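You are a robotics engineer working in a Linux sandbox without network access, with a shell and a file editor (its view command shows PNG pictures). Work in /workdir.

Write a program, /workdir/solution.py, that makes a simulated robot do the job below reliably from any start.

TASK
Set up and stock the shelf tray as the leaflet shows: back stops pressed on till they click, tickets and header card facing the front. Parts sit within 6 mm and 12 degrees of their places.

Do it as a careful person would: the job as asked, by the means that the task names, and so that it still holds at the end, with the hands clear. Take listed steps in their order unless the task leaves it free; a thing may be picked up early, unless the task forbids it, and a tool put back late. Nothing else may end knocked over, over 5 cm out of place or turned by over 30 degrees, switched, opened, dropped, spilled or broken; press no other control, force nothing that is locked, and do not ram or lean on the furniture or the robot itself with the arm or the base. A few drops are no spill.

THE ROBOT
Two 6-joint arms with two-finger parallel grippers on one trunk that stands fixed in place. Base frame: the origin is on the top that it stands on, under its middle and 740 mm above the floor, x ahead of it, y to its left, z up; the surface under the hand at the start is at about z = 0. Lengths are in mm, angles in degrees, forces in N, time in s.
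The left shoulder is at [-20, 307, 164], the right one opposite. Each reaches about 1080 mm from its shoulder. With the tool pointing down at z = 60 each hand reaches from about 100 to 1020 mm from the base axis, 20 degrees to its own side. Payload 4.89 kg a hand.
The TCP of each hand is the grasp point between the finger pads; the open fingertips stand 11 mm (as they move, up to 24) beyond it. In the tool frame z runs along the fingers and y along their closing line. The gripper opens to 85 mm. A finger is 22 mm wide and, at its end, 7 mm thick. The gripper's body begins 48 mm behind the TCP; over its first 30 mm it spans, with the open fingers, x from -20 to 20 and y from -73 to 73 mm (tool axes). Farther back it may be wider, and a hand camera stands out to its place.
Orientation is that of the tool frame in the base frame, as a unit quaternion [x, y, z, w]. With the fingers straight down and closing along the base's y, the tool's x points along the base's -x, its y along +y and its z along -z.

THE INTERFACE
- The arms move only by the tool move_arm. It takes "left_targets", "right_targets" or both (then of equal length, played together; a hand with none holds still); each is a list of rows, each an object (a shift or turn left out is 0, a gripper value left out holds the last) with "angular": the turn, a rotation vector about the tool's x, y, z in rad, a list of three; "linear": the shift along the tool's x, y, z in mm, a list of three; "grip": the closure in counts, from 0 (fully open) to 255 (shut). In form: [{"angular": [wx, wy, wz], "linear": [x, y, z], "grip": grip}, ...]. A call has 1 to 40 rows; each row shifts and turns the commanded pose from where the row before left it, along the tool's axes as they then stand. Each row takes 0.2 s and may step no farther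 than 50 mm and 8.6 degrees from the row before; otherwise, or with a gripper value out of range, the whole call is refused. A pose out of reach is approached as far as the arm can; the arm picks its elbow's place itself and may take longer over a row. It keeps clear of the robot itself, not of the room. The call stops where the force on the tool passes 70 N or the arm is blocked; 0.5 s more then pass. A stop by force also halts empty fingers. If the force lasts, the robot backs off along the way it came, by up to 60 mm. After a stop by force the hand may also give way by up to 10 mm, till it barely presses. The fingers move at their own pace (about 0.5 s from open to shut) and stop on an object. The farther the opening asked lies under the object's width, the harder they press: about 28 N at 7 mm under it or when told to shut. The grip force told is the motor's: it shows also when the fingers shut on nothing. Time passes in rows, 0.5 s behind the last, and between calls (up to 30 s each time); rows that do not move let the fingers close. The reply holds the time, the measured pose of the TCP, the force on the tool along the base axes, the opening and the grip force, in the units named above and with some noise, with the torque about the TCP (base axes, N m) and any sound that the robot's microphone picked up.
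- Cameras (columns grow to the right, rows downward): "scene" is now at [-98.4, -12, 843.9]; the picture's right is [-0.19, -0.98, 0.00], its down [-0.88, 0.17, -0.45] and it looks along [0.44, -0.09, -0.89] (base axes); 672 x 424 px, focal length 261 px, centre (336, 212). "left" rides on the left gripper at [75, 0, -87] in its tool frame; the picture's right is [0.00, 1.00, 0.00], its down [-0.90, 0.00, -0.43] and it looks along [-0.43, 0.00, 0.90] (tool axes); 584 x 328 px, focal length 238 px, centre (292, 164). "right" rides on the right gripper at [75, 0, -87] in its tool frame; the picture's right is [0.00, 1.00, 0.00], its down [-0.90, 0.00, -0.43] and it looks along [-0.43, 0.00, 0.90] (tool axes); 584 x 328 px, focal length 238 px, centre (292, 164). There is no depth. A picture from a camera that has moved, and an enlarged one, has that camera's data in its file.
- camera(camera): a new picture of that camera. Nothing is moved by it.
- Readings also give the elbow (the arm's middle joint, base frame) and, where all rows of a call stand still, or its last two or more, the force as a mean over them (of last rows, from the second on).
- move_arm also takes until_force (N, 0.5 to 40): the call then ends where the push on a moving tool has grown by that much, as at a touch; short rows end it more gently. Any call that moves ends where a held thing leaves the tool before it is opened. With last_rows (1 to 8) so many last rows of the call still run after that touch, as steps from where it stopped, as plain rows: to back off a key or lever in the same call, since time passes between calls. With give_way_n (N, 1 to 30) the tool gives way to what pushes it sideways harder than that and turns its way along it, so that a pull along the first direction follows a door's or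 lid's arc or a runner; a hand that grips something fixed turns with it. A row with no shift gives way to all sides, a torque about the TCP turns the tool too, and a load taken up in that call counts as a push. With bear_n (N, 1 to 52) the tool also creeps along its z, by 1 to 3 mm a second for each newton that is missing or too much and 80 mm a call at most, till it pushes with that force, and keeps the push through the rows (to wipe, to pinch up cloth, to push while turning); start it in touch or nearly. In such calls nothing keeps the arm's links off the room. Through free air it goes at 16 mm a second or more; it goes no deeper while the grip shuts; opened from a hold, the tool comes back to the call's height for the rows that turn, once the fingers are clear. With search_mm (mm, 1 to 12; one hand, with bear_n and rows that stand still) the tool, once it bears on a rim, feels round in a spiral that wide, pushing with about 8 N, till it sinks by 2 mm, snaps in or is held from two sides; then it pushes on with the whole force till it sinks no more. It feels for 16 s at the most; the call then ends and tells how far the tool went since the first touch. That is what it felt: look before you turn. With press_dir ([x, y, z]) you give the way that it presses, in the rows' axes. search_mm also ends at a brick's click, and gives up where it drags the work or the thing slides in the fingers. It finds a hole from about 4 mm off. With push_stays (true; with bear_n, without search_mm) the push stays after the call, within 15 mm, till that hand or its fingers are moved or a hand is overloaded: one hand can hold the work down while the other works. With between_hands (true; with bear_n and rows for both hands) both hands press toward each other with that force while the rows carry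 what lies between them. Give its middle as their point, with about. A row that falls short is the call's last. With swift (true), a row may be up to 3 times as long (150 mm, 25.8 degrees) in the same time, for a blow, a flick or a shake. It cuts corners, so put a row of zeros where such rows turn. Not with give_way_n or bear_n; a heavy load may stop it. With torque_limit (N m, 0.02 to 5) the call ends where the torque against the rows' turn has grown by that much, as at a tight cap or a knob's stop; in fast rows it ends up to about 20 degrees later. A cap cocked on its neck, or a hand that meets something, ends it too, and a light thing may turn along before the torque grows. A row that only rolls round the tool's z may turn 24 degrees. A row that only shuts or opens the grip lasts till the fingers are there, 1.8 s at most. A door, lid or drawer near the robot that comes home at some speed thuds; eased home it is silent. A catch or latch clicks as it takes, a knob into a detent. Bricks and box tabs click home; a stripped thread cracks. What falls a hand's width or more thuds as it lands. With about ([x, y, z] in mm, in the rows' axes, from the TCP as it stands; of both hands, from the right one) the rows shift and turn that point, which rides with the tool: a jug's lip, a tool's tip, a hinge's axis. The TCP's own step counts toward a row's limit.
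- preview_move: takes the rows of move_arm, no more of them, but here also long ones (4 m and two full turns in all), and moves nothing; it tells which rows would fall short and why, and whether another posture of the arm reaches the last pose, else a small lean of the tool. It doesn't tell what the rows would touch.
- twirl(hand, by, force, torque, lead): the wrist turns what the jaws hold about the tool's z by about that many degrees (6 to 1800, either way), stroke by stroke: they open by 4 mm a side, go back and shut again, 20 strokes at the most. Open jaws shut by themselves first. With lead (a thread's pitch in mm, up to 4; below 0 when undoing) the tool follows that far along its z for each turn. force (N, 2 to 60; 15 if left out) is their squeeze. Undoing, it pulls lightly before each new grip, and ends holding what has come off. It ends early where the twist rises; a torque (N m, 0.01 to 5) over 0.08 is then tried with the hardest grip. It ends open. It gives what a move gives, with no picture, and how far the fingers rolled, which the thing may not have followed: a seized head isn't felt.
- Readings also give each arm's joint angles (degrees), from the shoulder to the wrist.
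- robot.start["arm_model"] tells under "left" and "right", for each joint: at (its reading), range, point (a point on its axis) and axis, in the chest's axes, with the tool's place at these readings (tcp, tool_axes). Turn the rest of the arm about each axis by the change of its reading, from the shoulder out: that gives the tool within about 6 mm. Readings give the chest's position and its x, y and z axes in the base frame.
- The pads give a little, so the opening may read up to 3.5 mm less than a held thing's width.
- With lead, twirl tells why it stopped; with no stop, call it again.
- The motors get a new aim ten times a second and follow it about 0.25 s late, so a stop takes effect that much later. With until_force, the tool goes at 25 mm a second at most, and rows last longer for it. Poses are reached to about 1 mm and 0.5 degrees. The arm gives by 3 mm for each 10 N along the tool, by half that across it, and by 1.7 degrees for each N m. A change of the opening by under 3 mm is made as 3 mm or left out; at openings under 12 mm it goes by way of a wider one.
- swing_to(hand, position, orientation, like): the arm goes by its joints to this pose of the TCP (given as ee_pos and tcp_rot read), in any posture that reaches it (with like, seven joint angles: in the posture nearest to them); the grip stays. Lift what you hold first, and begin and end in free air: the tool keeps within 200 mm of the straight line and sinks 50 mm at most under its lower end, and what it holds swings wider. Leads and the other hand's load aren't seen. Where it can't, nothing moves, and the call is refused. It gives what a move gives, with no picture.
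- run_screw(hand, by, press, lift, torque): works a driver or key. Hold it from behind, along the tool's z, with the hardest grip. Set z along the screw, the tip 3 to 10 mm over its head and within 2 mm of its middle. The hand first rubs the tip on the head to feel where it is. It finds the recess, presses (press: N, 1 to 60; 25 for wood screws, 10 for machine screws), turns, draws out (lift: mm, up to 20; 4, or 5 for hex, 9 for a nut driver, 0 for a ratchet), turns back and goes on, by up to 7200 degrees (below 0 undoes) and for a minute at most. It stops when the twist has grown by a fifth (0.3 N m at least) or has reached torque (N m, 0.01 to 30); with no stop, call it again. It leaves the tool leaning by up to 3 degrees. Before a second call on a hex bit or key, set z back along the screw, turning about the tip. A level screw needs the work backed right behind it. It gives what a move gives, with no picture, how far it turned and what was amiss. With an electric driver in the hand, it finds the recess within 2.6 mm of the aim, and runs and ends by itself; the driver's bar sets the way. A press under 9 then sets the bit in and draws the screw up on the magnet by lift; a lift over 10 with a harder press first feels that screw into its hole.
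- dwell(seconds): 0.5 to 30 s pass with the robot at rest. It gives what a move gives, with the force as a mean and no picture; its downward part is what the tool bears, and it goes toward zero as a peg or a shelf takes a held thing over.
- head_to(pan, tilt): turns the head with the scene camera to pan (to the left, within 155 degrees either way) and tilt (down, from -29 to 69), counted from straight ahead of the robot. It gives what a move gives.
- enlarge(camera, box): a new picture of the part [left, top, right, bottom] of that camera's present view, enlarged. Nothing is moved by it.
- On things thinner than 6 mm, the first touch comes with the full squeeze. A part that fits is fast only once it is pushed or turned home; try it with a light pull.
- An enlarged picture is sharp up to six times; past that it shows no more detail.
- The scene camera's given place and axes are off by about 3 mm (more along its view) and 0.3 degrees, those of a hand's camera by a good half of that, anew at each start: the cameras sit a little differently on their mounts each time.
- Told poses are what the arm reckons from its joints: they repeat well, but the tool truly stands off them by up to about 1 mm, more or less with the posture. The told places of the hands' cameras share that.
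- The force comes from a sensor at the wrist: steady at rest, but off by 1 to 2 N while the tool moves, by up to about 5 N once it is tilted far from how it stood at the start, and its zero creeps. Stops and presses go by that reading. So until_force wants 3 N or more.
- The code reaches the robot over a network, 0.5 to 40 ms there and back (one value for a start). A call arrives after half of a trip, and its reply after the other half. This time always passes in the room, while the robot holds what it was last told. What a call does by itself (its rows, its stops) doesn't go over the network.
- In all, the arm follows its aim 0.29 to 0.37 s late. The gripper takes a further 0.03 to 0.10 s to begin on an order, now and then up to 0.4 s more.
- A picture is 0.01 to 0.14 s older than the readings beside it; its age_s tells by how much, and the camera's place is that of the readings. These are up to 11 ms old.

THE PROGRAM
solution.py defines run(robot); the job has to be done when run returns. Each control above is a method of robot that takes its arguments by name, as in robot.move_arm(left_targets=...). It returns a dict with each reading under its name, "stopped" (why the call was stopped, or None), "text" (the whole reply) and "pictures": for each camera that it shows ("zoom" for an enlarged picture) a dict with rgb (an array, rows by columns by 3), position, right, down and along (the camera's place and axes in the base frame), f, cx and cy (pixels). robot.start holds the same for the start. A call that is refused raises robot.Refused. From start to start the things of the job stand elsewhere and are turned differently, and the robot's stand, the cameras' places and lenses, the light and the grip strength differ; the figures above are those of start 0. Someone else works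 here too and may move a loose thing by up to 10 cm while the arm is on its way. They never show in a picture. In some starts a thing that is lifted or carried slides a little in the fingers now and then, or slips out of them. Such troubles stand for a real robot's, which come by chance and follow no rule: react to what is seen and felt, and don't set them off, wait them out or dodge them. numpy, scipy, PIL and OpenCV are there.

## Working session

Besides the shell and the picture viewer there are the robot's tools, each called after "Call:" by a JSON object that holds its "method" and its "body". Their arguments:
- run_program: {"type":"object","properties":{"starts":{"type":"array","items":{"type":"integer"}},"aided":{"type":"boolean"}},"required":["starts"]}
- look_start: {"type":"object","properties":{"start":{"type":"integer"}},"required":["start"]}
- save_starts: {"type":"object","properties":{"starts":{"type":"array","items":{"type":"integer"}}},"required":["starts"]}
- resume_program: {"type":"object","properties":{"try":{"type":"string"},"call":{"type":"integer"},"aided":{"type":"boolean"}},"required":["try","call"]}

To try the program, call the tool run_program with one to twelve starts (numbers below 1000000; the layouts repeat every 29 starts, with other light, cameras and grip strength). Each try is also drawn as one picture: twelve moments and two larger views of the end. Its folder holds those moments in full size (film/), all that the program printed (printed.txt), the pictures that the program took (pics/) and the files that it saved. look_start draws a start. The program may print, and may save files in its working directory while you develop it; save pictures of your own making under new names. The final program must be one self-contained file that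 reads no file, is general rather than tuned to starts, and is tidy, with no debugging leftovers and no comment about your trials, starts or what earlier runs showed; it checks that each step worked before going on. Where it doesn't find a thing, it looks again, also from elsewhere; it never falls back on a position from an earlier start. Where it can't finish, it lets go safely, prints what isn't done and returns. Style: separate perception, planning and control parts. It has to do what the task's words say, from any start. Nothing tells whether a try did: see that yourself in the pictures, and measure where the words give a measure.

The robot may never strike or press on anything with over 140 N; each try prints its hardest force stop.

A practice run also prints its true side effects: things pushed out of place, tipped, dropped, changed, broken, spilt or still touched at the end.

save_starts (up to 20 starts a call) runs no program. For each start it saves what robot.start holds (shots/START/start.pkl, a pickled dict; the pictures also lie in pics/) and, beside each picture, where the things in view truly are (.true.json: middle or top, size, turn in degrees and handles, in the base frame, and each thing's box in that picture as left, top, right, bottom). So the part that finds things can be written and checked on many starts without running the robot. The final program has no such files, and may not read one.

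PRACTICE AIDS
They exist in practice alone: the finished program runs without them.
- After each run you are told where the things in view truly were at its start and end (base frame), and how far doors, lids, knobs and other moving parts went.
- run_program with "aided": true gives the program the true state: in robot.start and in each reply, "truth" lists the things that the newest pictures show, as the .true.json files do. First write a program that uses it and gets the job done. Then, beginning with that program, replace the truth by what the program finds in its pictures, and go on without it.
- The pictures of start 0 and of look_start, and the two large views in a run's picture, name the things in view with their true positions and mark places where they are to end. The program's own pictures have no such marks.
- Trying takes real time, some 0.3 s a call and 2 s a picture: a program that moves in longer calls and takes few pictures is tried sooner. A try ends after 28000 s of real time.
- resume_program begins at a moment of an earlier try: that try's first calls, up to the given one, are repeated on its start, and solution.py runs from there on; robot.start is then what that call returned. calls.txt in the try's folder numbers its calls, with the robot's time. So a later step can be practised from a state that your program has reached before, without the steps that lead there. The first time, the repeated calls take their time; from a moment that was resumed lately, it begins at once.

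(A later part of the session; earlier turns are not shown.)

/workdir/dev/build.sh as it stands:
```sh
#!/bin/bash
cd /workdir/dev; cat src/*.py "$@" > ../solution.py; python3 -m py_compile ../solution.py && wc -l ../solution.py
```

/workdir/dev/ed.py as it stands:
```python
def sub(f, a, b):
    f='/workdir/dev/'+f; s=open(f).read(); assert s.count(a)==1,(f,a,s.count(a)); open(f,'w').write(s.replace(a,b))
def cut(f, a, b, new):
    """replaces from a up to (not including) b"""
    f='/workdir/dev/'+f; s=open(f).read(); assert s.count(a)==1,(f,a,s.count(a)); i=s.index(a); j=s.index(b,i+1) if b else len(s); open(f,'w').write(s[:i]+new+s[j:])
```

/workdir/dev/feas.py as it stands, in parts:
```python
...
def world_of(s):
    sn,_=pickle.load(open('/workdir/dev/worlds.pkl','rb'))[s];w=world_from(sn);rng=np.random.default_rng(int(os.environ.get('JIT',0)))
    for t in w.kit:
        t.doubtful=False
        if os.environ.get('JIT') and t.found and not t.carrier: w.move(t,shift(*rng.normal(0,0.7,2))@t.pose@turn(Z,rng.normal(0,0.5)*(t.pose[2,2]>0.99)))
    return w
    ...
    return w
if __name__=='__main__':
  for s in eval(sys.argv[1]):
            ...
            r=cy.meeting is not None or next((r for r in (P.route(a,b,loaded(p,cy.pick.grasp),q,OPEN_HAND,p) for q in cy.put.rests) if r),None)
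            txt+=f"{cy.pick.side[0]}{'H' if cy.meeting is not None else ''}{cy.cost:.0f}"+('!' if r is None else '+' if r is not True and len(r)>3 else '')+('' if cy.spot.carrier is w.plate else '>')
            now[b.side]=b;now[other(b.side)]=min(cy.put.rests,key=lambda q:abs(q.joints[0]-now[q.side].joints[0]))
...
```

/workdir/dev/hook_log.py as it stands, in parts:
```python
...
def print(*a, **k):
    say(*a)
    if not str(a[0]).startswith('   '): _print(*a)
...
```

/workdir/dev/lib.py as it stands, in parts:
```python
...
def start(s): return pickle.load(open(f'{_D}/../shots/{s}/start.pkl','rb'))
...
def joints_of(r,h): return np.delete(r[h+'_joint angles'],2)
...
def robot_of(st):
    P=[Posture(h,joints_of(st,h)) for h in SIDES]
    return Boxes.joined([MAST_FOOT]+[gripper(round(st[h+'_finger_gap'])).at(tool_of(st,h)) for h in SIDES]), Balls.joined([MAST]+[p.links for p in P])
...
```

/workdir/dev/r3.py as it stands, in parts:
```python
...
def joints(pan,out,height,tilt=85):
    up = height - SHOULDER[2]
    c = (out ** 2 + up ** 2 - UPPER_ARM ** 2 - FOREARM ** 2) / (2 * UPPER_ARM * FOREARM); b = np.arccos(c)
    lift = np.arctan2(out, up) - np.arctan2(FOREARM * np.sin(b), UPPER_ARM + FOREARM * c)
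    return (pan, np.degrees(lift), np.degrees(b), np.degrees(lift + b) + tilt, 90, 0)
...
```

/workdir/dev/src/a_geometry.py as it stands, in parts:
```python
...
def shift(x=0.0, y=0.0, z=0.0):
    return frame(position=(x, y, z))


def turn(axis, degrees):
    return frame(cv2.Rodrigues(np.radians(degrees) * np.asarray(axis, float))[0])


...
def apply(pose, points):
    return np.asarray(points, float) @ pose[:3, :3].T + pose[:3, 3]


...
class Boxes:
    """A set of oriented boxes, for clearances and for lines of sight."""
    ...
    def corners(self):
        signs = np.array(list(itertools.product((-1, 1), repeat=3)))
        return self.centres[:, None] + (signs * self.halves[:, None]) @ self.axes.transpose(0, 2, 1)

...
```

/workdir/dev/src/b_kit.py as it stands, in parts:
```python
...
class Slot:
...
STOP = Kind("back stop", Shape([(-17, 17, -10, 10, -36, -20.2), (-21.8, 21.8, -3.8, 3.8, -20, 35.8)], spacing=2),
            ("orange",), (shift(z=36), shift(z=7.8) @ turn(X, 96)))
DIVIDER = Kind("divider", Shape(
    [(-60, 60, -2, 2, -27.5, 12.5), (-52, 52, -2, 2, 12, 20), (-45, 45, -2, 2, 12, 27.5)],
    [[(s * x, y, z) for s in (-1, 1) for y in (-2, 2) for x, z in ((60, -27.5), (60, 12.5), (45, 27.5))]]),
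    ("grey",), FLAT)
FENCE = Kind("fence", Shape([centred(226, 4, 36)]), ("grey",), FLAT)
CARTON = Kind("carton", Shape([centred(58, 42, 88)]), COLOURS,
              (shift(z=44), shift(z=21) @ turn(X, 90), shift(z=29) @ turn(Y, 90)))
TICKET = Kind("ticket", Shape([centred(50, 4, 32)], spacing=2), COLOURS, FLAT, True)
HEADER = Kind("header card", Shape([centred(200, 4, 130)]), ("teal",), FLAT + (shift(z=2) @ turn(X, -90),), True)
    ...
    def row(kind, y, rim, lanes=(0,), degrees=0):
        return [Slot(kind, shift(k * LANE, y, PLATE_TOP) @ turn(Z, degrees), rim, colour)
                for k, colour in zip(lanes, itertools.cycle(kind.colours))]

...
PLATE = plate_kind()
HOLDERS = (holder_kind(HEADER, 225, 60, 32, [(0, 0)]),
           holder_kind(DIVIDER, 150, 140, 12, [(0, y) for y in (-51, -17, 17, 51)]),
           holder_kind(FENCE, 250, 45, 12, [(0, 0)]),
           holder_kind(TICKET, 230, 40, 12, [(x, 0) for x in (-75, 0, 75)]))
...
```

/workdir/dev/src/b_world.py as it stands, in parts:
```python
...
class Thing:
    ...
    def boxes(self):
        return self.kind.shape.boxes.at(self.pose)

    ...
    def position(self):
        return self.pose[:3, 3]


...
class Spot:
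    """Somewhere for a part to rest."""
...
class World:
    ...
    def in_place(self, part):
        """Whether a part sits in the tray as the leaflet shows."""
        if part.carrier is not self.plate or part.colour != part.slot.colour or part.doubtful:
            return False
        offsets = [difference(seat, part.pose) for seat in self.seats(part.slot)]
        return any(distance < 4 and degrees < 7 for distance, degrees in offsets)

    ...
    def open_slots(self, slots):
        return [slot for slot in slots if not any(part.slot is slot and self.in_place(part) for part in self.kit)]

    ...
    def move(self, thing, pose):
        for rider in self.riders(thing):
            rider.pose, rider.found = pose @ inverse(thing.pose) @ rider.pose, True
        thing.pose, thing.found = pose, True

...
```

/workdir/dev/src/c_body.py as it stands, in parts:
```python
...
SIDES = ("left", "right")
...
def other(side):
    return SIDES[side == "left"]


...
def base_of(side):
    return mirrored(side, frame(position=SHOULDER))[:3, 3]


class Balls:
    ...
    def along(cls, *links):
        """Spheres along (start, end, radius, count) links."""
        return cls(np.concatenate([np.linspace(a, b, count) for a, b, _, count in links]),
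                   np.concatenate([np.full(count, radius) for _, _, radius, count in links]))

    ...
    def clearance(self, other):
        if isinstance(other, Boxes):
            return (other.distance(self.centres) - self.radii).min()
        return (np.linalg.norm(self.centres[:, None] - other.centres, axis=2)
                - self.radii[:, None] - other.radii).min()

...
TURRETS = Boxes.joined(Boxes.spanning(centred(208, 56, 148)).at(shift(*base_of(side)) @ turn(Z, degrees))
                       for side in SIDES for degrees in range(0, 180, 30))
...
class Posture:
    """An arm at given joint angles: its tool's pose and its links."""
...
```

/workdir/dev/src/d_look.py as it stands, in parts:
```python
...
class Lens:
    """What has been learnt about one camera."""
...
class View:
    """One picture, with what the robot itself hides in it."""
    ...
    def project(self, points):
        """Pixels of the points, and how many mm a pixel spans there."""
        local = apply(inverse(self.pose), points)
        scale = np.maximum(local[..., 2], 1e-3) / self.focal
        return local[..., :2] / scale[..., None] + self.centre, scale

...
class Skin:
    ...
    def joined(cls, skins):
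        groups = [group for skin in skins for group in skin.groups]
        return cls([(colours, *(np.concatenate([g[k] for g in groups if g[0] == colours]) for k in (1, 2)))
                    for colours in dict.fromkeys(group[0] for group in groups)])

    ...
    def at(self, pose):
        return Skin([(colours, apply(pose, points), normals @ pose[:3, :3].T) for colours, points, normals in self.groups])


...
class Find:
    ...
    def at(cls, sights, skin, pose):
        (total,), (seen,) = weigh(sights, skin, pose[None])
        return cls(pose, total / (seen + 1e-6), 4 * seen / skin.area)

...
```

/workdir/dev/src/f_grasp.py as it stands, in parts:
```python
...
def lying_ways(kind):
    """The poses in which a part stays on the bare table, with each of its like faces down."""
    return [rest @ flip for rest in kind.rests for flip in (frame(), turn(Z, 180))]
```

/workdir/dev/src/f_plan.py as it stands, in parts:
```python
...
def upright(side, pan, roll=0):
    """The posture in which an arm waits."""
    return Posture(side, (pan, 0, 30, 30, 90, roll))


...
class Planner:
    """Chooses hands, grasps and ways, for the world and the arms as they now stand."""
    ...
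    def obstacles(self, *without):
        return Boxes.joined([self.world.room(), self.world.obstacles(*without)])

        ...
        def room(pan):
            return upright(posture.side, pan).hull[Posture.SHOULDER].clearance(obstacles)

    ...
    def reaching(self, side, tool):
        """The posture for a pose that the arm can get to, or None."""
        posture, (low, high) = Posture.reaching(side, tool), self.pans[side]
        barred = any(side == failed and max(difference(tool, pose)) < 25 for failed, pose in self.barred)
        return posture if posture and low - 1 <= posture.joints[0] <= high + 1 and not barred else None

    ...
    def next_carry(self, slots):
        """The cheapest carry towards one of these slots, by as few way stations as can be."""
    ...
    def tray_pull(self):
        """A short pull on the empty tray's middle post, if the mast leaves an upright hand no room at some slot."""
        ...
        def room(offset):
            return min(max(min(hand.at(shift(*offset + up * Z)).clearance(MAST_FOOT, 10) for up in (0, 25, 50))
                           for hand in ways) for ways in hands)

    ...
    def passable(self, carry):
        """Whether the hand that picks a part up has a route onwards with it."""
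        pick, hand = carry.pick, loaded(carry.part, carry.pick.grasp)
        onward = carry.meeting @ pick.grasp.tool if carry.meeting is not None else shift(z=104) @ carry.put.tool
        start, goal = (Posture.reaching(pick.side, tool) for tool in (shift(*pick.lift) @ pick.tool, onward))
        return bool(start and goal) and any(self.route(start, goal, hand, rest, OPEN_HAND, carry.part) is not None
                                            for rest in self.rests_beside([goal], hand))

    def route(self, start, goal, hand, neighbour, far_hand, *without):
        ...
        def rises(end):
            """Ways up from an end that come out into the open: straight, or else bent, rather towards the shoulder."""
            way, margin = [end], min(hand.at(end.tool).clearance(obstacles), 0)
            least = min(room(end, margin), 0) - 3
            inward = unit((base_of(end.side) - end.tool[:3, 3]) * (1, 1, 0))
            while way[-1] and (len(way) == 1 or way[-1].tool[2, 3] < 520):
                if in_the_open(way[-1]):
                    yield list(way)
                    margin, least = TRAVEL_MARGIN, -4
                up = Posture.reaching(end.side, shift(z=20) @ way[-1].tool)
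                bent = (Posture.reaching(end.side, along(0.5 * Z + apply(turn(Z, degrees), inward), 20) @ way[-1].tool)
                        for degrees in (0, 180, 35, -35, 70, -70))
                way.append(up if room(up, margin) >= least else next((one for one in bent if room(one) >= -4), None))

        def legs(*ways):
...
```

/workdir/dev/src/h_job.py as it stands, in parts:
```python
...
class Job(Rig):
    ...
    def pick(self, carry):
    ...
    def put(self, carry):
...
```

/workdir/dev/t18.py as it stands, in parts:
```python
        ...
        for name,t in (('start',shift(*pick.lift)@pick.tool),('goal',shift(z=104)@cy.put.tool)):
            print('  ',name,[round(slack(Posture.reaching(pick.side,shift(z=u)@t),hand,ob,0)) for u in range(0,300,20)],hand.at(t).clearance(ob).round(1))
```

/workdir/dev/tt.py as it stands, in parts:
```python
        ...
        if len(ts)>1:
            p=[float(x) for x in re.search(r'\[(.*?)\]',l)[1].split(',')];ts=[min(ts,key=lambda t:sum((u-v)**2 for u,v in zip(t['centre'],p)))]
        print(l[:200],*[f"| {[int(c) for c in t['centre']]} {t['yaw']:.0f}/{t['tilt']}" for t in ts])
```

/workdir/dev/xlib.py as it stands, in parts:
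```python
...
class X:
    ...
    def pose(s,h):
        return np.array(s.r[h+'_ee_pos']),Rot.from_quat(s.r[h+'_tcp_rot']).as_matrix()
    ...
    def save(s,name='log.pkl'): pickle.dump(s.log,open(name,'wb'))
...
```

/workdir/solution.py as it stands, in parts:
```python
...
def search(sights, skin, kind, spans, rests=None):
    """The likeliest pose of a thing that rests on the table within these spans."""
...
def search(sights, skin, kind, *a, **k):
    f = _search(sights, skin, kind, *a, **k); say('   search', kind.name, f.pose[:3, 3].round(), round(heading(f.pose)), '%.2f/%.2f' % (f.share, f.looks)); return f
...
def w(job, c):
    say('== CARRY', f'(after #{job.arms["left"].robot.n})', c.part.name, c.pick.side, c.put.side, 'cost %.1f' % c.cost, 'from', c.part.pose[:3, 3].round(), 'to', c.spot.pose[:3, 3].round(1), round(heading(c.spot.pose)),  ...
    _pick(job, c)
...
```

View /tmp/a.png

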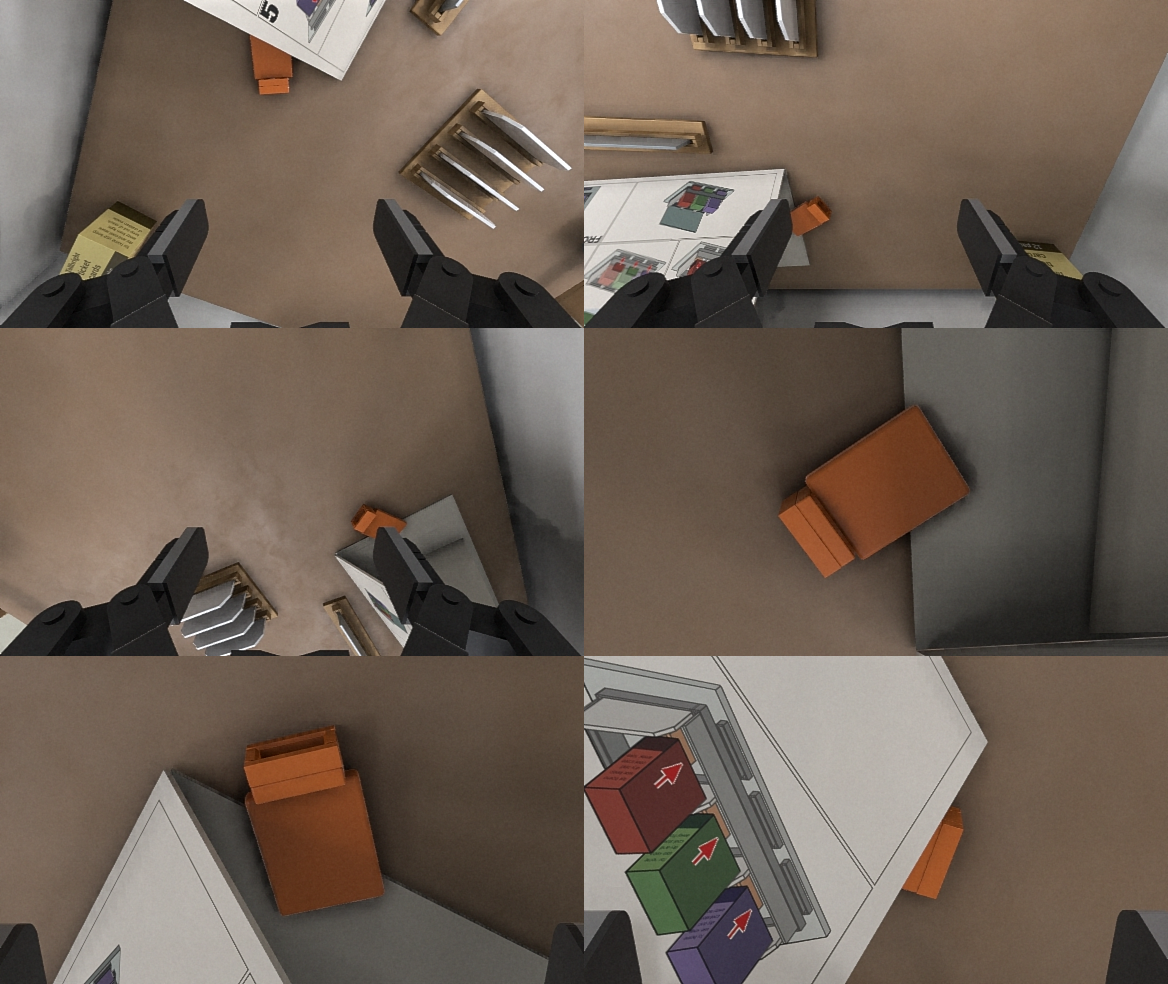

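```bash
cd /workdir/dev; python3 - <<'EOF'
from ed import *
sub('src/f_plan.py','''                up = Posture.reaching(end.side, shift(z=20) @ way[-1].tool)
                bent = (Posture.reaching(end.side, along(0.5 * Z + apply(turn(Z, degrees), inward), 20) @ way[-1].tool)
                        for degrees in (0, 180, 35, -35, 70, -70))
                way.append(up if room(up, margin) >= least else next((one for one in bent if room(one) >= -4), None))
''','''                step = Posture.reaching(end.side, shift(z=20) @ way[-1].tool)
                if room(step, margin) < least:
                    bent = (Posture.reaching(end.side, along(0.5 * Z + apply(turn(Z, degrees), inward), 20) @ way[-1].tool)
                            for degrees in (0, 180, 35, -35, 70, -70, 110, -110, 145, -145))
                    step = max(bent, key=lambda posture: min(room(posture), -4))
                way.append(step if room(step, margin) >= least else None)
''')
EOF
sed -i 's/hand.at(t).clearance(ob).round(1))/round(hand.at(t).clearance(ob),1))/' t18.py
export OMP_NUM_THREADS=1 OPENBLAS_NUM_THREADS=1; (python3 t18.py 1 & python3 t18.py 2; wait)
```

```text
-96 30.0 left tool [619.  61.  30.] [ 0.29 -0.31 -0.91] to [ 224. -248.   48.] True True 11.5s
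none
99 20.0 right tool [609.  71.  21.] [ 0.59 -0.63 -0.5 ] to [570. 175.  36.] False True 2.3s
99 22.0 right tool [609.  71.  21.] [ 0.59 -0.63 -0.5 ] to [570. 175.  36.] False True 2.4s
99 25.0 right tool [609.  71.  25.] [ 0.59 -0.63 -0.5 ] to [570. 175.  36.] False True 2.1s
none
-99 20.0 left tool [619.  61.  33.] [-0.  0. -1.] to [ 224. -248.   48.] True True 9.7s
none
-99 24.0 left tool [614.  67.  29.] [ 0.48 -0.52 -0.71] to [ 224. -248.   48.] True True 12.7s
97 23.0 right tool [609.  71.  22.] [ 0.59 -0.63 -0.5 ] to [570. 175.  36.] False True 4.2s
none
99 23.0 right tool [609.  71.  21.] [ 0.59 -0.63 -0.5 ] to [570. 175.  36.] False True 3.2s
97 26.0 left tool [613.  67.  24.] [ 0.48 -0.52 -0.71] to [570. 175.  36.] False True 3.0s
none
99 25.0 right tool [609.  71.  21.] [ 0.59 -0.63 -0.5 ] to [570. 175.  36.] False True 3.1s
none
```

```bash
cd /workdir/dev; cat > mc.py <<'EOF'
from feas import *
import signal
ORDER=[STOP,DIVIDER,FENCE,CARTON,TICKET,HEADER]
def scenario(n):
    rng=np.random.default_rng(n);s=n%29;w=world_of(s);st=start(s)
    now={h:upright(h,Posture(h,joints_of(st,h)).joints[0]) for h in SIDES}
    cy=Planner(w,now).tray_pull()
    if cy: w.move(w.plate,cy.spot.pose)
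    kind=ORDER[rng.choice(5,p=np.array([5,4,1,3,3])/16)]
    slots=[q for q in PLATE.slots if q.kind is kind];k=rng.integers(len(slots))
    if kind in (CARTON,TICKET): slots=[slots[i] for i in rng.permutation(3)]
    for q in [q for q in PLATE.slots if ORDER.index(q.kind)<ORDER.index(kind)]+slots[:k]:
        c=[p for p in w.loose_parts if p.kind is q.kind and p.colour==q.colour];p=c[rng.integers(len(c))]
        vars(p).update(vars(Spot(w.plate.pose@q.seat,w.plate,q)))
    c=[p for p in w.loose_parts if p.kind is kind and p.colour==slots[k].colour];p=c[rng.integers(len(c))]
    ob=w.obstacles(p);ob=Boxes.joined([ob,TURRETS]);(x0,x1),(y0,y1)=w.table;mode=rng.choice(3,p=(0.5,0.3,0.2))
    for _ in range(3000):
        xy=p.position[:2]+rng.normal(0,(50,130,70)[mode],2)+(mode==2)*rng.uniform()*(w.plate.position-p.position)[:2]
        ways=lying_ways(kind);ways=ways[2:] if kind is STOP else ways
        T=shift(*xy)@turn(Z,rng.uniform(0,360))@ways[rng.integers(len(ways))]
        B=kind.shape.boxes.at(T);C=B.corners().reshape(-1,3)
        if B.clearance(ob)>0.5 and C[:,0].min()>x0 and C[:,0].max()<x1-10 and C[:,1].min()>y0 and C[:,1].max()<y1: break
    vars(p).update(vars(Spot(T)))
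    for h in SIDES:
        P=Planner(w,now)
        if P.rests[h]: now[h]=min(P.rests[h],key=lambda r:abs(r.joints[0]-now[h].joints[0]))
    return s,w,now,p,slots
def solve(w,now,p,slots):
    txt='';barred=[]
    for n in range(16):
        empty=w.open_slots(slots)
        if w.in_place(p) or not p.carrier is None and p.carrier.kind in HOLDERS: return True,txt
        if not empty: return True,txt
        P=Planner(w,now,barred);cy=P.next_carry(empty)
        if cy is None: return False,txt+' NONE'
        if not P.passable(cy): txt+='X';barred.append((cy.pick.side,cy.pick.tool));continue
        b=Posture.reaching(cy.put.side,shift(z=40)@cy.put.tool)
        txt+=f"{cy.pick.side[0]}{'H' if cy.meeting is not None else ''}{cy.cost:.0f}"+('' if cy.spot.carrier is w.plate else '>')
        now[b.side]=b;now[other(b.side)]=min(cy.put.rests,key=lambda q:abs(q.joints[0]-now[q.side].joints[0]))
        vars(cy.part).update(vars(cy.spot))
    return False,txt+' LONG'
if __name__=='__main__':
    for n in eval(sys.argv[1]):
        s,w,now,p,slots=scenario(n);T=p.pose.copy();t0=time.time()
        near=min((t for t in w.things if t is not p),key=lambda t:p.boxes.clearance(t.boxes,200));gap=p.boxes.clearance(near.boxes,200)
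        ok,txt=solve(w,now,p,slots)
        print(n,'ok' if ok else 'FAIL',s,p.kind.name,T[:3,3].round(),'col %.0f'%min(np.linalg.norm((T[:3,3]-base_of(h))[:2]) for h in SIDES),near.kind.name,'%.0f'%gap,txt,'%.0fs'%(time.time()-t0),flush=True)
EOF
export OMP_NUM_THREADS=1 OPENBLAS_NUM_THREADS=1; (timeout 560 python3 mc.py "range(0,400,2)" > /tmp/mc0.txt 2>&1 & timeout 560 python3 mc.py "range(1,400,2)" > /tmp/mc1.txt 2>&1; wait); cat /tmp/mc[01].txt | wc -l;  cat /tmp/mc[01].txt | grep -v " ok " | cut -c1-150; cat /tmp/mc[01].txt | grep " ok .*X" | cut -c1-150
```

```text
70
8 FAIL 8 divider [114. 445.   2.] col 59 plate 72 l6l3l2 NONE 10s
16 FAIL 16 fence [ 744. -147.    2.] col 736 header card holder 112  NONE 9s
22 FAIL 22 divider [126. 343.   2.] col 101 divider holder 10 r3 NONE 8s
46 FAIL 17 ticket [ 149. -436.    2.] col 90 ticket holder 82 l4r4 NONE 5s
62 FAIL 4 fence [678. 160.   2.] col 671 leaflet 1  NONE 8s
35 FAIL 6 divider [ 87. 406.   2.] col 31 divider holder 10  NONE 7s
39 FAIL 10 divider [ 67. 376.   2.] col 45 divider holder 69 l3l2l10 NONE 10s
45 FAIL 16 fence [620.  40.   2.] col 677 leaflet 4  NONE 8s
59 FAIL 1 fence [562.  19.   2.] col 642 leaflet 3  NONE 9s
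69 FAIL 11 fence [515.  41.   2.] col 592 fence holder 5  NONE 9s
```

```bash
cd /workdir/runs; cat > /tmp/sl.py <<'EOF'
import glob,re,numpy as np,collections
rows=[];n=0
for f in sorted(glob.glob('0*/trace.txt')):
    L=open(f).read().split('\n');d=f.split('/')[0]
    if 'hook_drop' in open(d+'/solution.py').read() or 'DROP' in open(d+'/solution.py').read(): continue
    n+=1;last=None
    for i,l in enumerate(L):
        if l.startswith('== CARRY'): last=l
        if l.startswith('Setback') and 'slipped' in l and last:
            fr=np.array(re.search(r'from \[(.*?)\]',last).group(1).split(),float)
            fl=[]
            for m in L[i+1:i+400]:
                if m.startswith('== CARRY'): break
                if m.startswith('   fallen'): fl.append(m)
            if not fl: rows.append((l[13:-28],d,fr,None,''));continue
            m=fl[-1];to=np.array(re.search(r'\[(.*?)\]',m).group(1).split(),float)
            rows.append((re.sub('purple |green |red ','',l[13:-28]),d,fr,to,re.search(r'up \[(.*?)\]',m).group(1).split()[-1]+' '+m.split('head')[1].split('sup')[0].split(None,1)[1]))
print(n,'runs',len(rows),'slips')
for k,d,fr,to,t in sorted(rows,key=lambda r:r[0]):
    print(k[:7],d[:3]+d[9:],'?' if to is None else f'{np.linalg.norm((to-fr)[:2]):.0f} z{to[2]:.0f} {t[:14]}',end=' | ')
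EOF
python3 /tmp/sl.py
```

```text
95 runs 38 slips
back st 0201 519 z49 1. None  | back st 0211 5 z8 -0.1 None  | back st 0211 186 z22 -0.01 None  | back st 02416 2 z36 1. None  | back st 03171 32 z36 1. None  | back st 033103 62 z8 -0.1 None  | back st 035119 73 z36 1. None  | back st 036149 11 z8 -0.1 None  | back st 037163 82 z8 -0.1 None  | back st 037169 263 z30 -0.01 None  | carton 0204 0 z44 1. None  | carton 0211 7 z44 1. None  | carton 0288 6 z44 1. None  | carton 03064 83 z44 1. None  | carton 03171 5 z44 1. None  | carton 03280 253 z78 0.63 None  | carton 03387 2 z44 1. None  | carton 035114 1 z44 1. None  | carton 035116 381 z44 1. None  | divider 0201 2 z36 1. divider hol | divider 0217 1 z36 1. divider hol | divider 02810 1 z36 1. divider hol | divider 02812 2 z36 1. divider hol | divider 0288 83 z2 0. None  | divider 03210 35 z14 0.14 None  | divider 036147 0 z36 1. divider hol | divider 037163 292 z40 1. plate  | divider 037169 1 z36 1. divider hol | fence 0247 4 z26 1. fence holde | fence 02815 2 z26 1. fence holde | fence 036154 3 z26 1. fence holde | fence 037167 1 z26 1. fence holde | header  0211 56 z6 -0.05 card 3 [ | header  036149 26 z94 0.91 card 3 [  | header  036154 78 z7 -0.07 card 3 [ | ticket 02812 159 z2 -0. None  | ticket 03215 206 z16 1. None  | ticket 037170 1 z24 1. ticket hold | 
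```

```bash
cd /workdir; python3 -c "
from PIL import Image
W=Image.new('RGB',(400*4,330*3))
for i,s in enumerate((0,1,2,3,4,5,7,9,12,16,20,24)):
    m=Image.open(f'shots/{s}/pics/000_right.png').convert('RGB').resize((400,225)); 
    m=Image.open(f'shots/{s}/pics/000_scene.png').convert('RGB').crop((272,0,672,330))
    W.paste(m,((i%4)*400,(i//4)*330))
W.save('/tmp/a.png')"; cat dev/hook_probe.py | head -70
```

```text
def run(robot):
    st = dict(robot.start)
    st.update(robot.dwell(seconds=0.5))
    arm = Arm(robot, "right", st)
    def show(t):
        r = robot.camera(camera="right")
        print(t, arm.tool[:3, 3].round(1), arm.reading("force"), arm.gap, arm.reading("grasp_force"), [(t["centre"], t["yaw"], t["tilt"]) for t in r.get("truth", []) if "header" in t["name"] or "card holder" in t["name"]])
    gap = 26
    hinge = shift(513, -424, 8) @ turn(Z, -77) @ shift(y=-7.4)
    flip = frame(); phi0 = -3.5
    def tool(phi, slack):
        pin = apply(shift(y=np.interp(phi - phi0, (0, 3, 12, 45), (0, 4, 9, 15)) - 4 * np.sin(np.radians(phi))) @ turn(X, -phi), (0, -130 + slack, 1.9))
        theta = np.interp(phi, (5, 95), (13, -35))
        return hinge @ shift(*pin) @ turn(X, theta) @ DOWN @ shift(0, gap / 2, -fingertip(gap)) @ flip
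    if difference(tool(0, 0), arm.tool)[1] > 90: flip = turn(Z, 180)
    n = hinge[:3, 1]
    t0 = along(n, -15) @ tool(phi0, 0)
    arm.go(shift(z=100) @ t0); arm.set_gap(gap)
    arm.feel(shift(z=8) @ t0, Z, 6)
    met = arm.feel(shift(z=-4) @ t0, Z, 4, 1.0); show(f"ground {met}")
    dz = (arm.tool - t0)[2, 3] + 0.8; print("dz", dz)
    hinge = shift(z=dz) @ hinge
    arm.go(along(n, -15) @ tool(phi0, 0)); show("set")
    arm.go(along(n, 2) @ tool(phi0, 0), 3); show("push")

    hinge = hinge @ shift(y=(arm.tool - tool(phi0, 0))[:3, 3] @ n)
    for a, b in ((phi0, 0), (0, 10), (10, 30), (30, 60), (60, 85), (85, 95)):
        arm.play([tool(phi, np.interp(phi, (phi0, 10), (0.5, 1.5))) for phi in np.linspace(a, b, int((b - a) / (0.6 if a < 0 else 1.5)) + 2)[1:]]); show(f"arc {b}")
    arm.play([tool(95, -2)]); show("unpin")
    card = hinge @ shift(y=15-4) @ turn(X, -8) @ shift(z=65)
    grasp = card @ shift(z=65 - 28 + fingertip(4)) @ DOWN @ flip
    arm.play([shift(*(-8 * hinge[:3, 1])) @ arm.aim]); show("shift")
    arm.go(grasp, 4); show("down")
    arm.set_gap(0); show("shut")
    arm.move_by(40 * Z, 8); show("lift")
```

View /tmp/a.png

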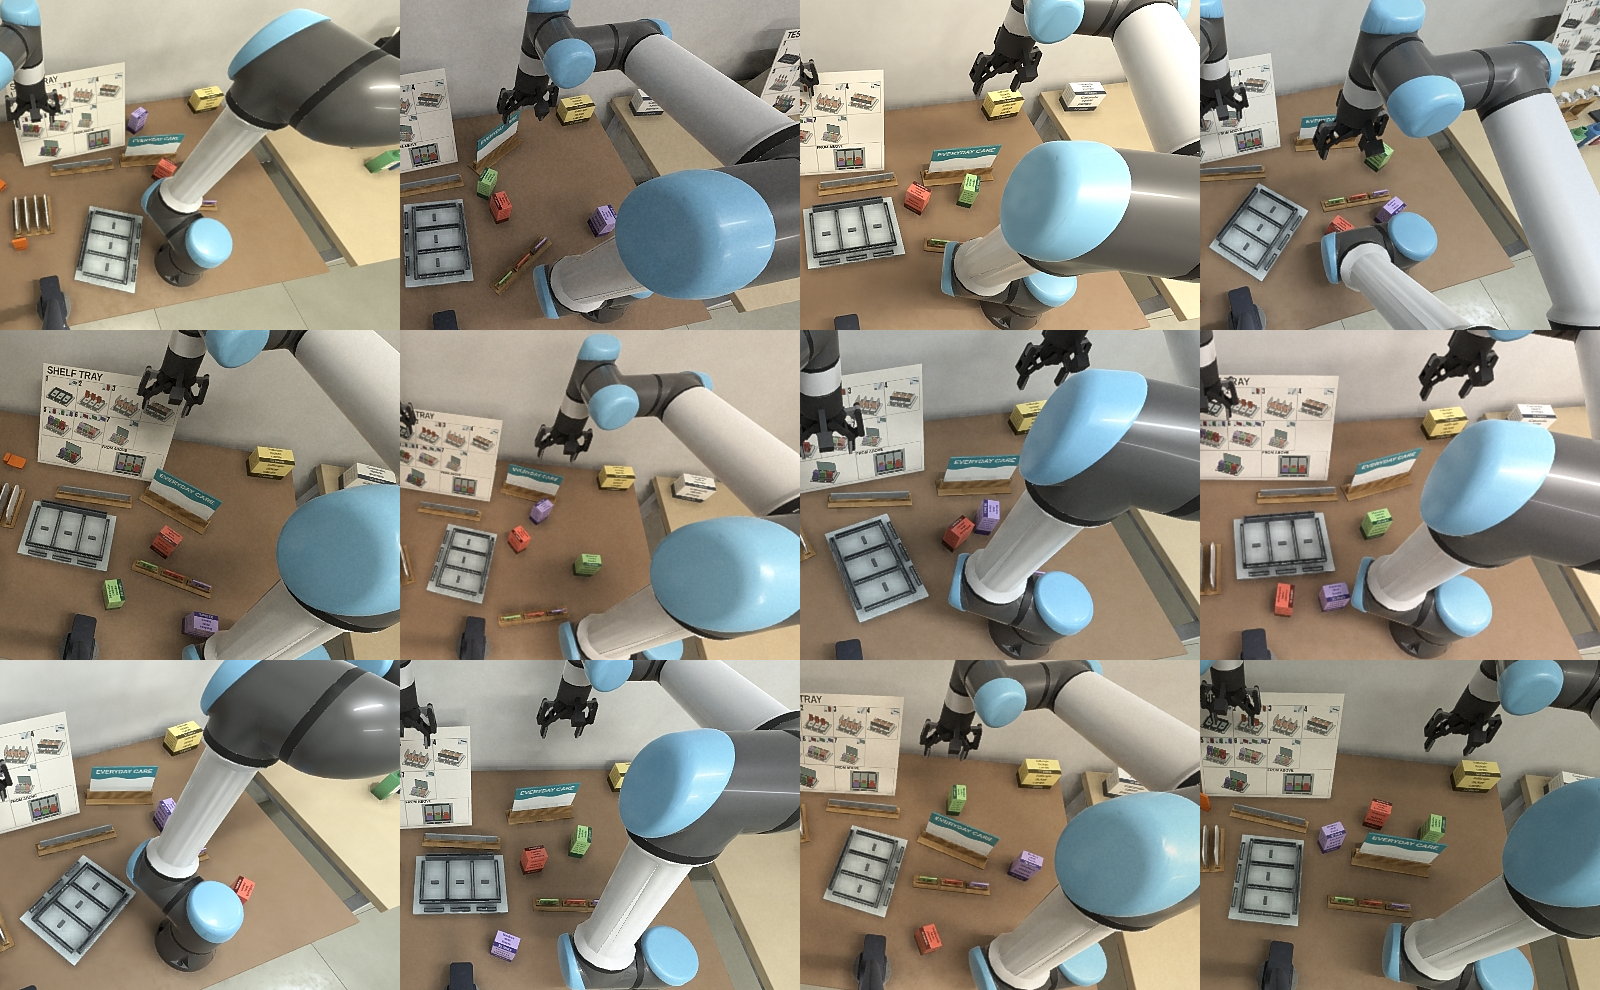

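```bash
cd /workdir/dev; cat src/g_control.py; sed -n 60,151p src/c_body.py
```

```text
# =====================================================================================
# CONTROL
# =====================================================================================

class Setback(Exception):
    """A step didn't work; the job looks again and goes on from what it finds."""


def paced(poses, step, angle=7.0):
    """Row by row along a way, starting and ending softly."""
    lengths = [max(d / step, a / angle, 1e-6) for d, a in map(difference, poses, poses[1:])]
    marks = np.concatenate([[0], np.cumsum(lengths)])
    for count in itertools.count(1):
        speeds = np.minimum(1, np.minimum(np.arange(count) + 1, count - np.arange(count)) / 3)
        if speeds.sum() >= marks[-1]:
            break
    spots = np.interp(np.cumsum(speeds) / speeds.sum() * marks[-1], marks, np.arange(len(poses)))
    starts = np.minimum(spots.astype(int), len(poses) - 2)
    return [between(poses[i], poses[i + 1], spot - i) for i, spot in zip(starts, spots)]


@dataclass(eq=False)
class Hold:
    side: str
    part: Thing
    grasp: Grasp
    pose: np.ndarray        # of the part, in the tool's frame


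class Arm:
    """One arm and its gripper. Rows are steps from the commanded pose, so that is kept track of."""

    def __init__(self, robot, side, readings):
        self.robot, self.side, self.readings = robot, side, readings
        self.aim, self.hold, self.clicked = self.tool, None, False

    def reading(self, name):
        return self.readings[f"{self.side}_{name}"]

    @property
    def tool(self):
        return frame(Rotation.from_quat(self.reading("tcp_rot")).as_matrix(), self.reading("ee_pos"))

    @property
    def posture(self):
        return Posture(self.side, np.delete(self.reading("joint angles"), 2))

    @property
    def gap(self):
        return self.reading("finger_gap")

    @property
    def hand(self):
        """The gripper's boxes with what it holds, in the tool's frame."""
        held = [self.hold.part.kind.shape.boxes.at(self.hold.pose)] if self.hold else []
        return Boxes.joined([gripper(round(self.gap))] + held)

    def grips(self, width):
        return max(width - 4, 2) < self.gap < width + 2.5 and self.reading("grasp_force") > 4

    def play(self, poses, gap=None, **options):
        """One row for each pose, with the fingers set in the last ones; tells why it was stopped."""
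        steps = [inverse(a) @ b for a, b in zip([self.aim] + poses, poses)]
        rows = [{"linear": step[:3, 3].tolist(), "angular": rotation_vector(step).tolist()} for step in steps]
        if gap is not None:
            rows[-3:][0]["grip"] = int(np.clip(round(3 * (OPEN - gap)), 0, 255))
        for first in range(0, len(rows), 40):
            self.readings.update(self.robot.move_arm(**{f"{self.side}_targets": rows[first:first + 40]}, **options))
            self.clicked |= any(sound in self.readings["text"] for sound in ("snap", "click"))
            if self.readings["stopped"]:
                break
        self.aim = self.tool if self.readings["stopped"] else poses[-1]
        if self.hold:
            self.hold.part.pose = self.tool @ self.hold.pose
            if not self.grips(self.hold.grasp.width):
                raise Setback(f"the {self.forget_hold().part.name} slipped out of the fingers")
        return self.readings["stopped"]

    def settle(self):
        """In free air the tool stands on its aim, so what lies between them is partly a wrong belief."""
        distance, degrees = difference(self.aim, self.tool)
        aim = between(self.aim, self.tool, 0.15 if degrees < 1.2 else 1.0)
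        aim[:3, 3] = between(self.aim, self.tool, 1 - 0.5 / max(distance, 1.0))[:3, 3]
        self.aim = aim

    def follow(self, legs, gap=None, step=40.0):
        """Goes along the legs of a route, through free air."""
        poses = [self.aim]
        for leg in legs:
            poses += paced([poses[-1]] + leg[1:], step)
        if not legs and gap is None:
            return
        stopped = self.play(poses[1:] or poses, gap)
        missed = difference(self.tool, poses[-1])[0] > 15
        self.settle()
        if stopped or missed:
            raise Setback(f"the {self.side} arm didn't get through: {stopped or 'it fell short'}")

    def retrace(self, legs, distance):
        """Goes back along a route from where the arm stands, till it is so far from there."""
        way = [pose for leg in legs for pose in leg]
        apart = [difference(pose, self.tool)[0] for pose in way]
        here = int(np.argmin(apart))
        back = next((i for i in range(here, 0, -1) if apart[i] > distance), 0)
        self.follow([[self.aim] + way[back:here + 1][::-1]])

    def go(self, tool, step=25.0):
        self.follow([[self.aim, tool]], step=step)

    def move_by(self, offset, step=20.0):
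        self.go(shift(*offset) @ self.aim, step)

    def feel(self, tool, way, force, step=5.0):
        """Goes to the line that leads out from a pose, then along it to the pose; tells whether it met something."""
        out = (self.aim - tool)[:3, 3] @ way
        poses = paced([self.aim, along(way, out) @ tool], 10.0, 4.0)
        poses += [along(way, rest) @ tool for rest in np.linspace(out, 0, min(int(abs(out) / step), 32) + 2)[1:]]
        met = self.play(poses, until_force=force) is not None
        if not met and difference(self.tool, tool)[0] > 8:
            met, self.aim = True, self.tool
        on_line = along(way, (self.tool - tool)[:3, 3] @ way) @ tool
        if met and max(difference(on_line, self.tool)) < 2.5:
            self.aim = on_line
        return met

    def set_gap(self, gap):
        self.play([self.aim], gap)

    def take_hold(self, part, grasp):
        """Shuts the fingers, which centres and squares the part between them."""
        off = inverse(part.pose @ grasp.tool) @ self.tool
        self.set_gap(grasp.squeeze)
        if not self.grips(grasp.width):
            raise Setback(f"the fingers didn't get hold of the {part.name}")
        off = shift(off[0, 3], 0, off[2, 3]) @ turn(Y, np.degrees(rotation_vector(off)[1]))
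        self.hold = part.hold = Hold(self.side, part, grasp, inverse(grasp.tool @ off))
        part.carrier, part.slot, part.found = None, None, False

    def forget_hold(self):
        hold, self.hold = self.hold, None
        if hold.part.hold is hold:
            hold.part.hold = None
        return hold

    def let_go(self):
        self.set_gap(self.forget_hold().grasp.release)


class Cameras:
    """Takes pictures, and knows for each what the robot itself hides."""

    def __init__(self, robot, arms):
        self.robot, self.arms = robot, arms
        self.whole = dict(robot.start["pictures"])
        self.lenses = {"scene": Lens(0.25), "left": Lens(), "right": Lens()}

    def view_of(self, name, picture):
        arms = self.arms.values()
        return View(picture, self.lenses[name], Boxes.joined([MAST_FOOT] + [arm.hand.at(arm.tool) for arm in arms]),
                    Balls.joined([MAST] + [arm.posture.links for arm in arms]))

    def take(self, name, around=None):
        """A picture, enlarged round the given points if these lie close together."""
        whole = self.whole[name]
        size = np.array(whole["rgb"].shape[1::-1])
        if around is not None:
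            pose = self.arms[name].tool @ CAMERA_MOUNT if name in SIDES else camera_pose(whole)
            local = apply(inverse(pose), np.reshape(around, (-1, 3)))
            pixels = np.clip(local[:, :2] / np.maximum(local[:, 2:], 1) * whole["f"] + size / 2, 0, size)
            span = size * np.clip((np.ptp(pixels, axis=0) / size).max(), 0.2, 1)
            if span[0] < 0.85 * size[0]:
                corner = np.clip((pixels.min(0) + pixels.max(0) - span) / 2, 0, size - span)
                box = [int(value) for value in (*corner, *(corner + span))]
                return self.view_of(name, self.robot.enlarge(camera=name, box=box)["pictures"]["zoom"])
        self.whole[name] = self.robot.camera(camera=name)["pictures"][name]
        view = self.view_of(name, self.whole[name])
        view.balance()
        return view
MAST = Balls.along(((-15, 0, 94), (-175, 0, 820), 20, 30))
TRUNK = Balls.joined([MAST, Balls(np.array([(-135.0, 0, 850)]), np.array([75.0]))])
MAST_FOOT = Boxes.spanning((-105, 73, -25, 25, 88, 109), (-48, 48, -48, 48, 0, 60), (-35, 35, -35, 35, 60, 88))
# Round each arm's column, a held part meets the shoulder joint farther out than its visible housing.
TURRETS = Boxes.joined(Boxes.spanning(centred(208, 56, 148)).at(shift(*base_of(side)) @ turn(Z, degrees))
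                       for side in SIDES for degrees in range(0, 180, 30))


def link_spheres():
    """An arm's spheres, as steps from the shoulder: up, aside, and along upper arm, forearm, wrist and hand."""
    up, aside, upper, fore, wrist, down = np.eye(6)
    root, elbow = WRIST_OFFSET * aside, UPPER_ARM * upper
    fore_end = elbow + FOREARM * fore
    hinge = fore_end + WRIST_OFFSET * aside
    flange = hinge + WRIST * wrist
    return Balls.along(
        (-150 * up, 20 * up, 62, 5), (40 * aside, 160 * aside, 60, 5),
        (root - 5 * upper, root + elbow + 10 * upper, 54, 13), (elbow + 27 * aside, elbow + 150 * aside, 58, 4),
        (elbow + 7 * aside - 25 * fore, elbow + 7 * aside + 90 * fore, 60, 4),
        (elbow + 7 * aside + 130 * fore, fore_end + 7 * aside, 42, 9), (fore_end - 13 * aside, hinge, 42, 5),
        (hinge - 12 * wrist, flange + 10 * wrist, 42, 5), (flange - 20 * down, flange + 80 * down, 42, 5))


class Posture:
    """An arm at given joint angles: its tool's pose and its links."""

    SPHERES = link_spheres()
    ROOT, SHOULDER, BEYOND, FOREARM, WRIST = slice(0, 23), slice(5, 11), slice(11, None), slice(27, 37), slice(40, None)
    HULL_RADII = np.maximum(SPHERES.radii, np.repeat((71, 0, 81.5, 93, 0, 68, 0), (3, 7, 10, 3, 4, 23, 5)))     # the links' covers

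    def __init__(self, side, joints):
        self.side, self.joints = side, np.asarray(joints, float)
        pan, lift, bend, pitch, lean, _ = np.radians(self.joints)
        ahead, aside = np.array([(np.cos(pan), np.sin(pan), 0), (-np.sin(pan), np.cos(pan), 0)])
        upper, fore, wrist, above = (np.sin(a) * ahead + np.cos(a) * Z for a in (
            lift, lift + bend, lift + bend - pitch + np.pi / 2, lift + bend - pitch))
        down = -above * np.sin(lean) + aside * np.cos(lean)
        steps = np.array([Z, aside, upper, fore, wrist, down])
        tcp = SHOULDER + np.array([0, WRIST_OFFSET, UPPER_ARM, FOREARM, WRIST, HAND]) @ steps
        tool = frame(np.column_stack([-wrist, np.cross(wrist, down), down]), tcp)
        self.tool = mirrored(side, tool @ turn(Z, self.joints[5]))
        self.links = Balls((SHOULDER + self.SPHERES.centres @ steps) * (1, -1 if side == "left" else 1, 1),
                           self.SPHERES.radii)
        self.hull = Balls(self.links.centres, self.HULL_RADII)

    @classmethod
    def reaching(cls, side, pose):
        """The elbow-up posture that puts the tool there, or None."""
        pose = mirrored(side, pose)
        down = pose[:3, 2]
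        flange = pose[:3, 3] - HAND * down - SHOULDER
        radius = np.hypot(*flange[:2])
        if radius < WRIST_OFFSET + 10:
            return None
        pan = np.arctan2(flange[1], flange[0]) - np.arcsin(WRIST_OFFSET / radius)
        ahead, aside = np.array([(np.cos(pan), np.sin(pan), 0), (-np.sin(pan), np.cos(pan), 0)])
        wrist = unit(np.cross(down, aside))
        out, up = (flange - WRIST * wrist) @ ahead, (flange - WRIST * wrist)[2]
        cosine = (out ** 2 + up ** 2 - UPPER_ARM ** 2 - FOREARM ** 2) / (2 * UPPER_ARM * FOREARM)
        if abs(cosine) > 0.97 or abs(down @ aside) > 0.93:
            return None
        bend = np.arccos(cosine)
        lift = np.arctan2(out, up) - np.arctan2(FOREARM * np.sin(bend), UPPER_ARM + FOREARM * cosine)
        joints = np.degrees([(pan + np.pi) % (2 * np.pi) - np.pi, lift, bend,
                             lift + bend - np.arctan2(-wrist[2], wrist @ ahead), np.arccos(down @ aside),
                             np.arctan2(pose[:3, 0] @ np.cross(wrist, down), -pose[:3, 0] @ wrist)])
        if (joints < JOINT_RANGES[:, 0] + 4).any() or (joints > JOINT_RANGES[:, 1] - 4).any():
            return None
        return cls(side, joints)


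def fingertip(gap):
    """How far the fingertips stand beyond the TCP."""
    return np.interp(gap, (5, 25, 45, 65, 85), (24.1, 23.6, 21.6, 17.7, 10.9))


@functools.lru_cache(maxsize=None)
def gripper(gap):
    """The gripper's boxes in the tool's frame."""
    tip, inner = fingertip(gap), gap / 2
    spans = [(-20, 20, -42, 42, -103, -49), (-35, 35, -35, 35, -140, -103),
             (-55, -31, -15, 15, -120, -84), (30, 98, -14, 14, -118, -82)]
    for half, near, far, back, front in ((11, inner, inner + 7, tip - 37.5, tip),
                                         (8, inner + 5, inner + 13.5, tip - 37.5, tip - 6.5),
                                         (14, inner + 5, inner + 22, tip - 45, tip - 26),
                                         (14, inner + 5, inner + 33, tip - 62, tip - 38),
                                         (18, 20, 63 + gap / 8.5, -85, tip - 60)):
        spans += [(-half, half, s * near, s * far, back, front) for s in (-1, 1)]
    return Boxes.spanning(*spans)


OPEN_HAND = gripper(OPEN)
```

```bash
cd /workdir/dev; cat > /tmp/o.py <<'EOF'
import sys;sys.path.insert(0,'/workdir/dev')
from feas import *
tiles=[]
for s in (0,1,3,5,9,12):
    st=start(s);w=world_of(s);r=w.table[1,0];row=[]
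    for c in ('scene','right'):
        v=View(st['pictures'][c],Lens(),*robot_of(st))
        xs,ys=np.meshgrid(np.arange(900,-100,-3.),np.arange(r+120,r-270,-3.),indexing='ij')
        px,sc=v.project(np.dstack([xs,ys,0*xs]))
        im=cv2.remap(v.rgb,px[...,0].astype('f4')-.5,px[...,1].astype('f4')-.5,cv2.INTER_LINEAR)
        for k in (40,40+100/3): im[::6,int(k)]=(255,0,0)
        row.append(im)
    tiles.append(np.hstack(row));print(s,w.table.round().tolist())
Image.fromarray(np.hstack(tiles)).save('/tmp/a.png')
EOF
python3 /tmp/o.py
```

```text
0 [[-60.0, 805.0], [-905.0, 505.0]]
1 [[-60.0, 810.0], [-710.0, 700.0]]
3 [[-60.0, 810.0], [-810.0, 605.0]]
5 [[-60.0, 810.0], [-605.0, 805.0]]
9 [[-60.0, 805.0], [-815.0, 605.0]]
12 [[-65.0, 810.0], [-905.0, 510.0]]
```

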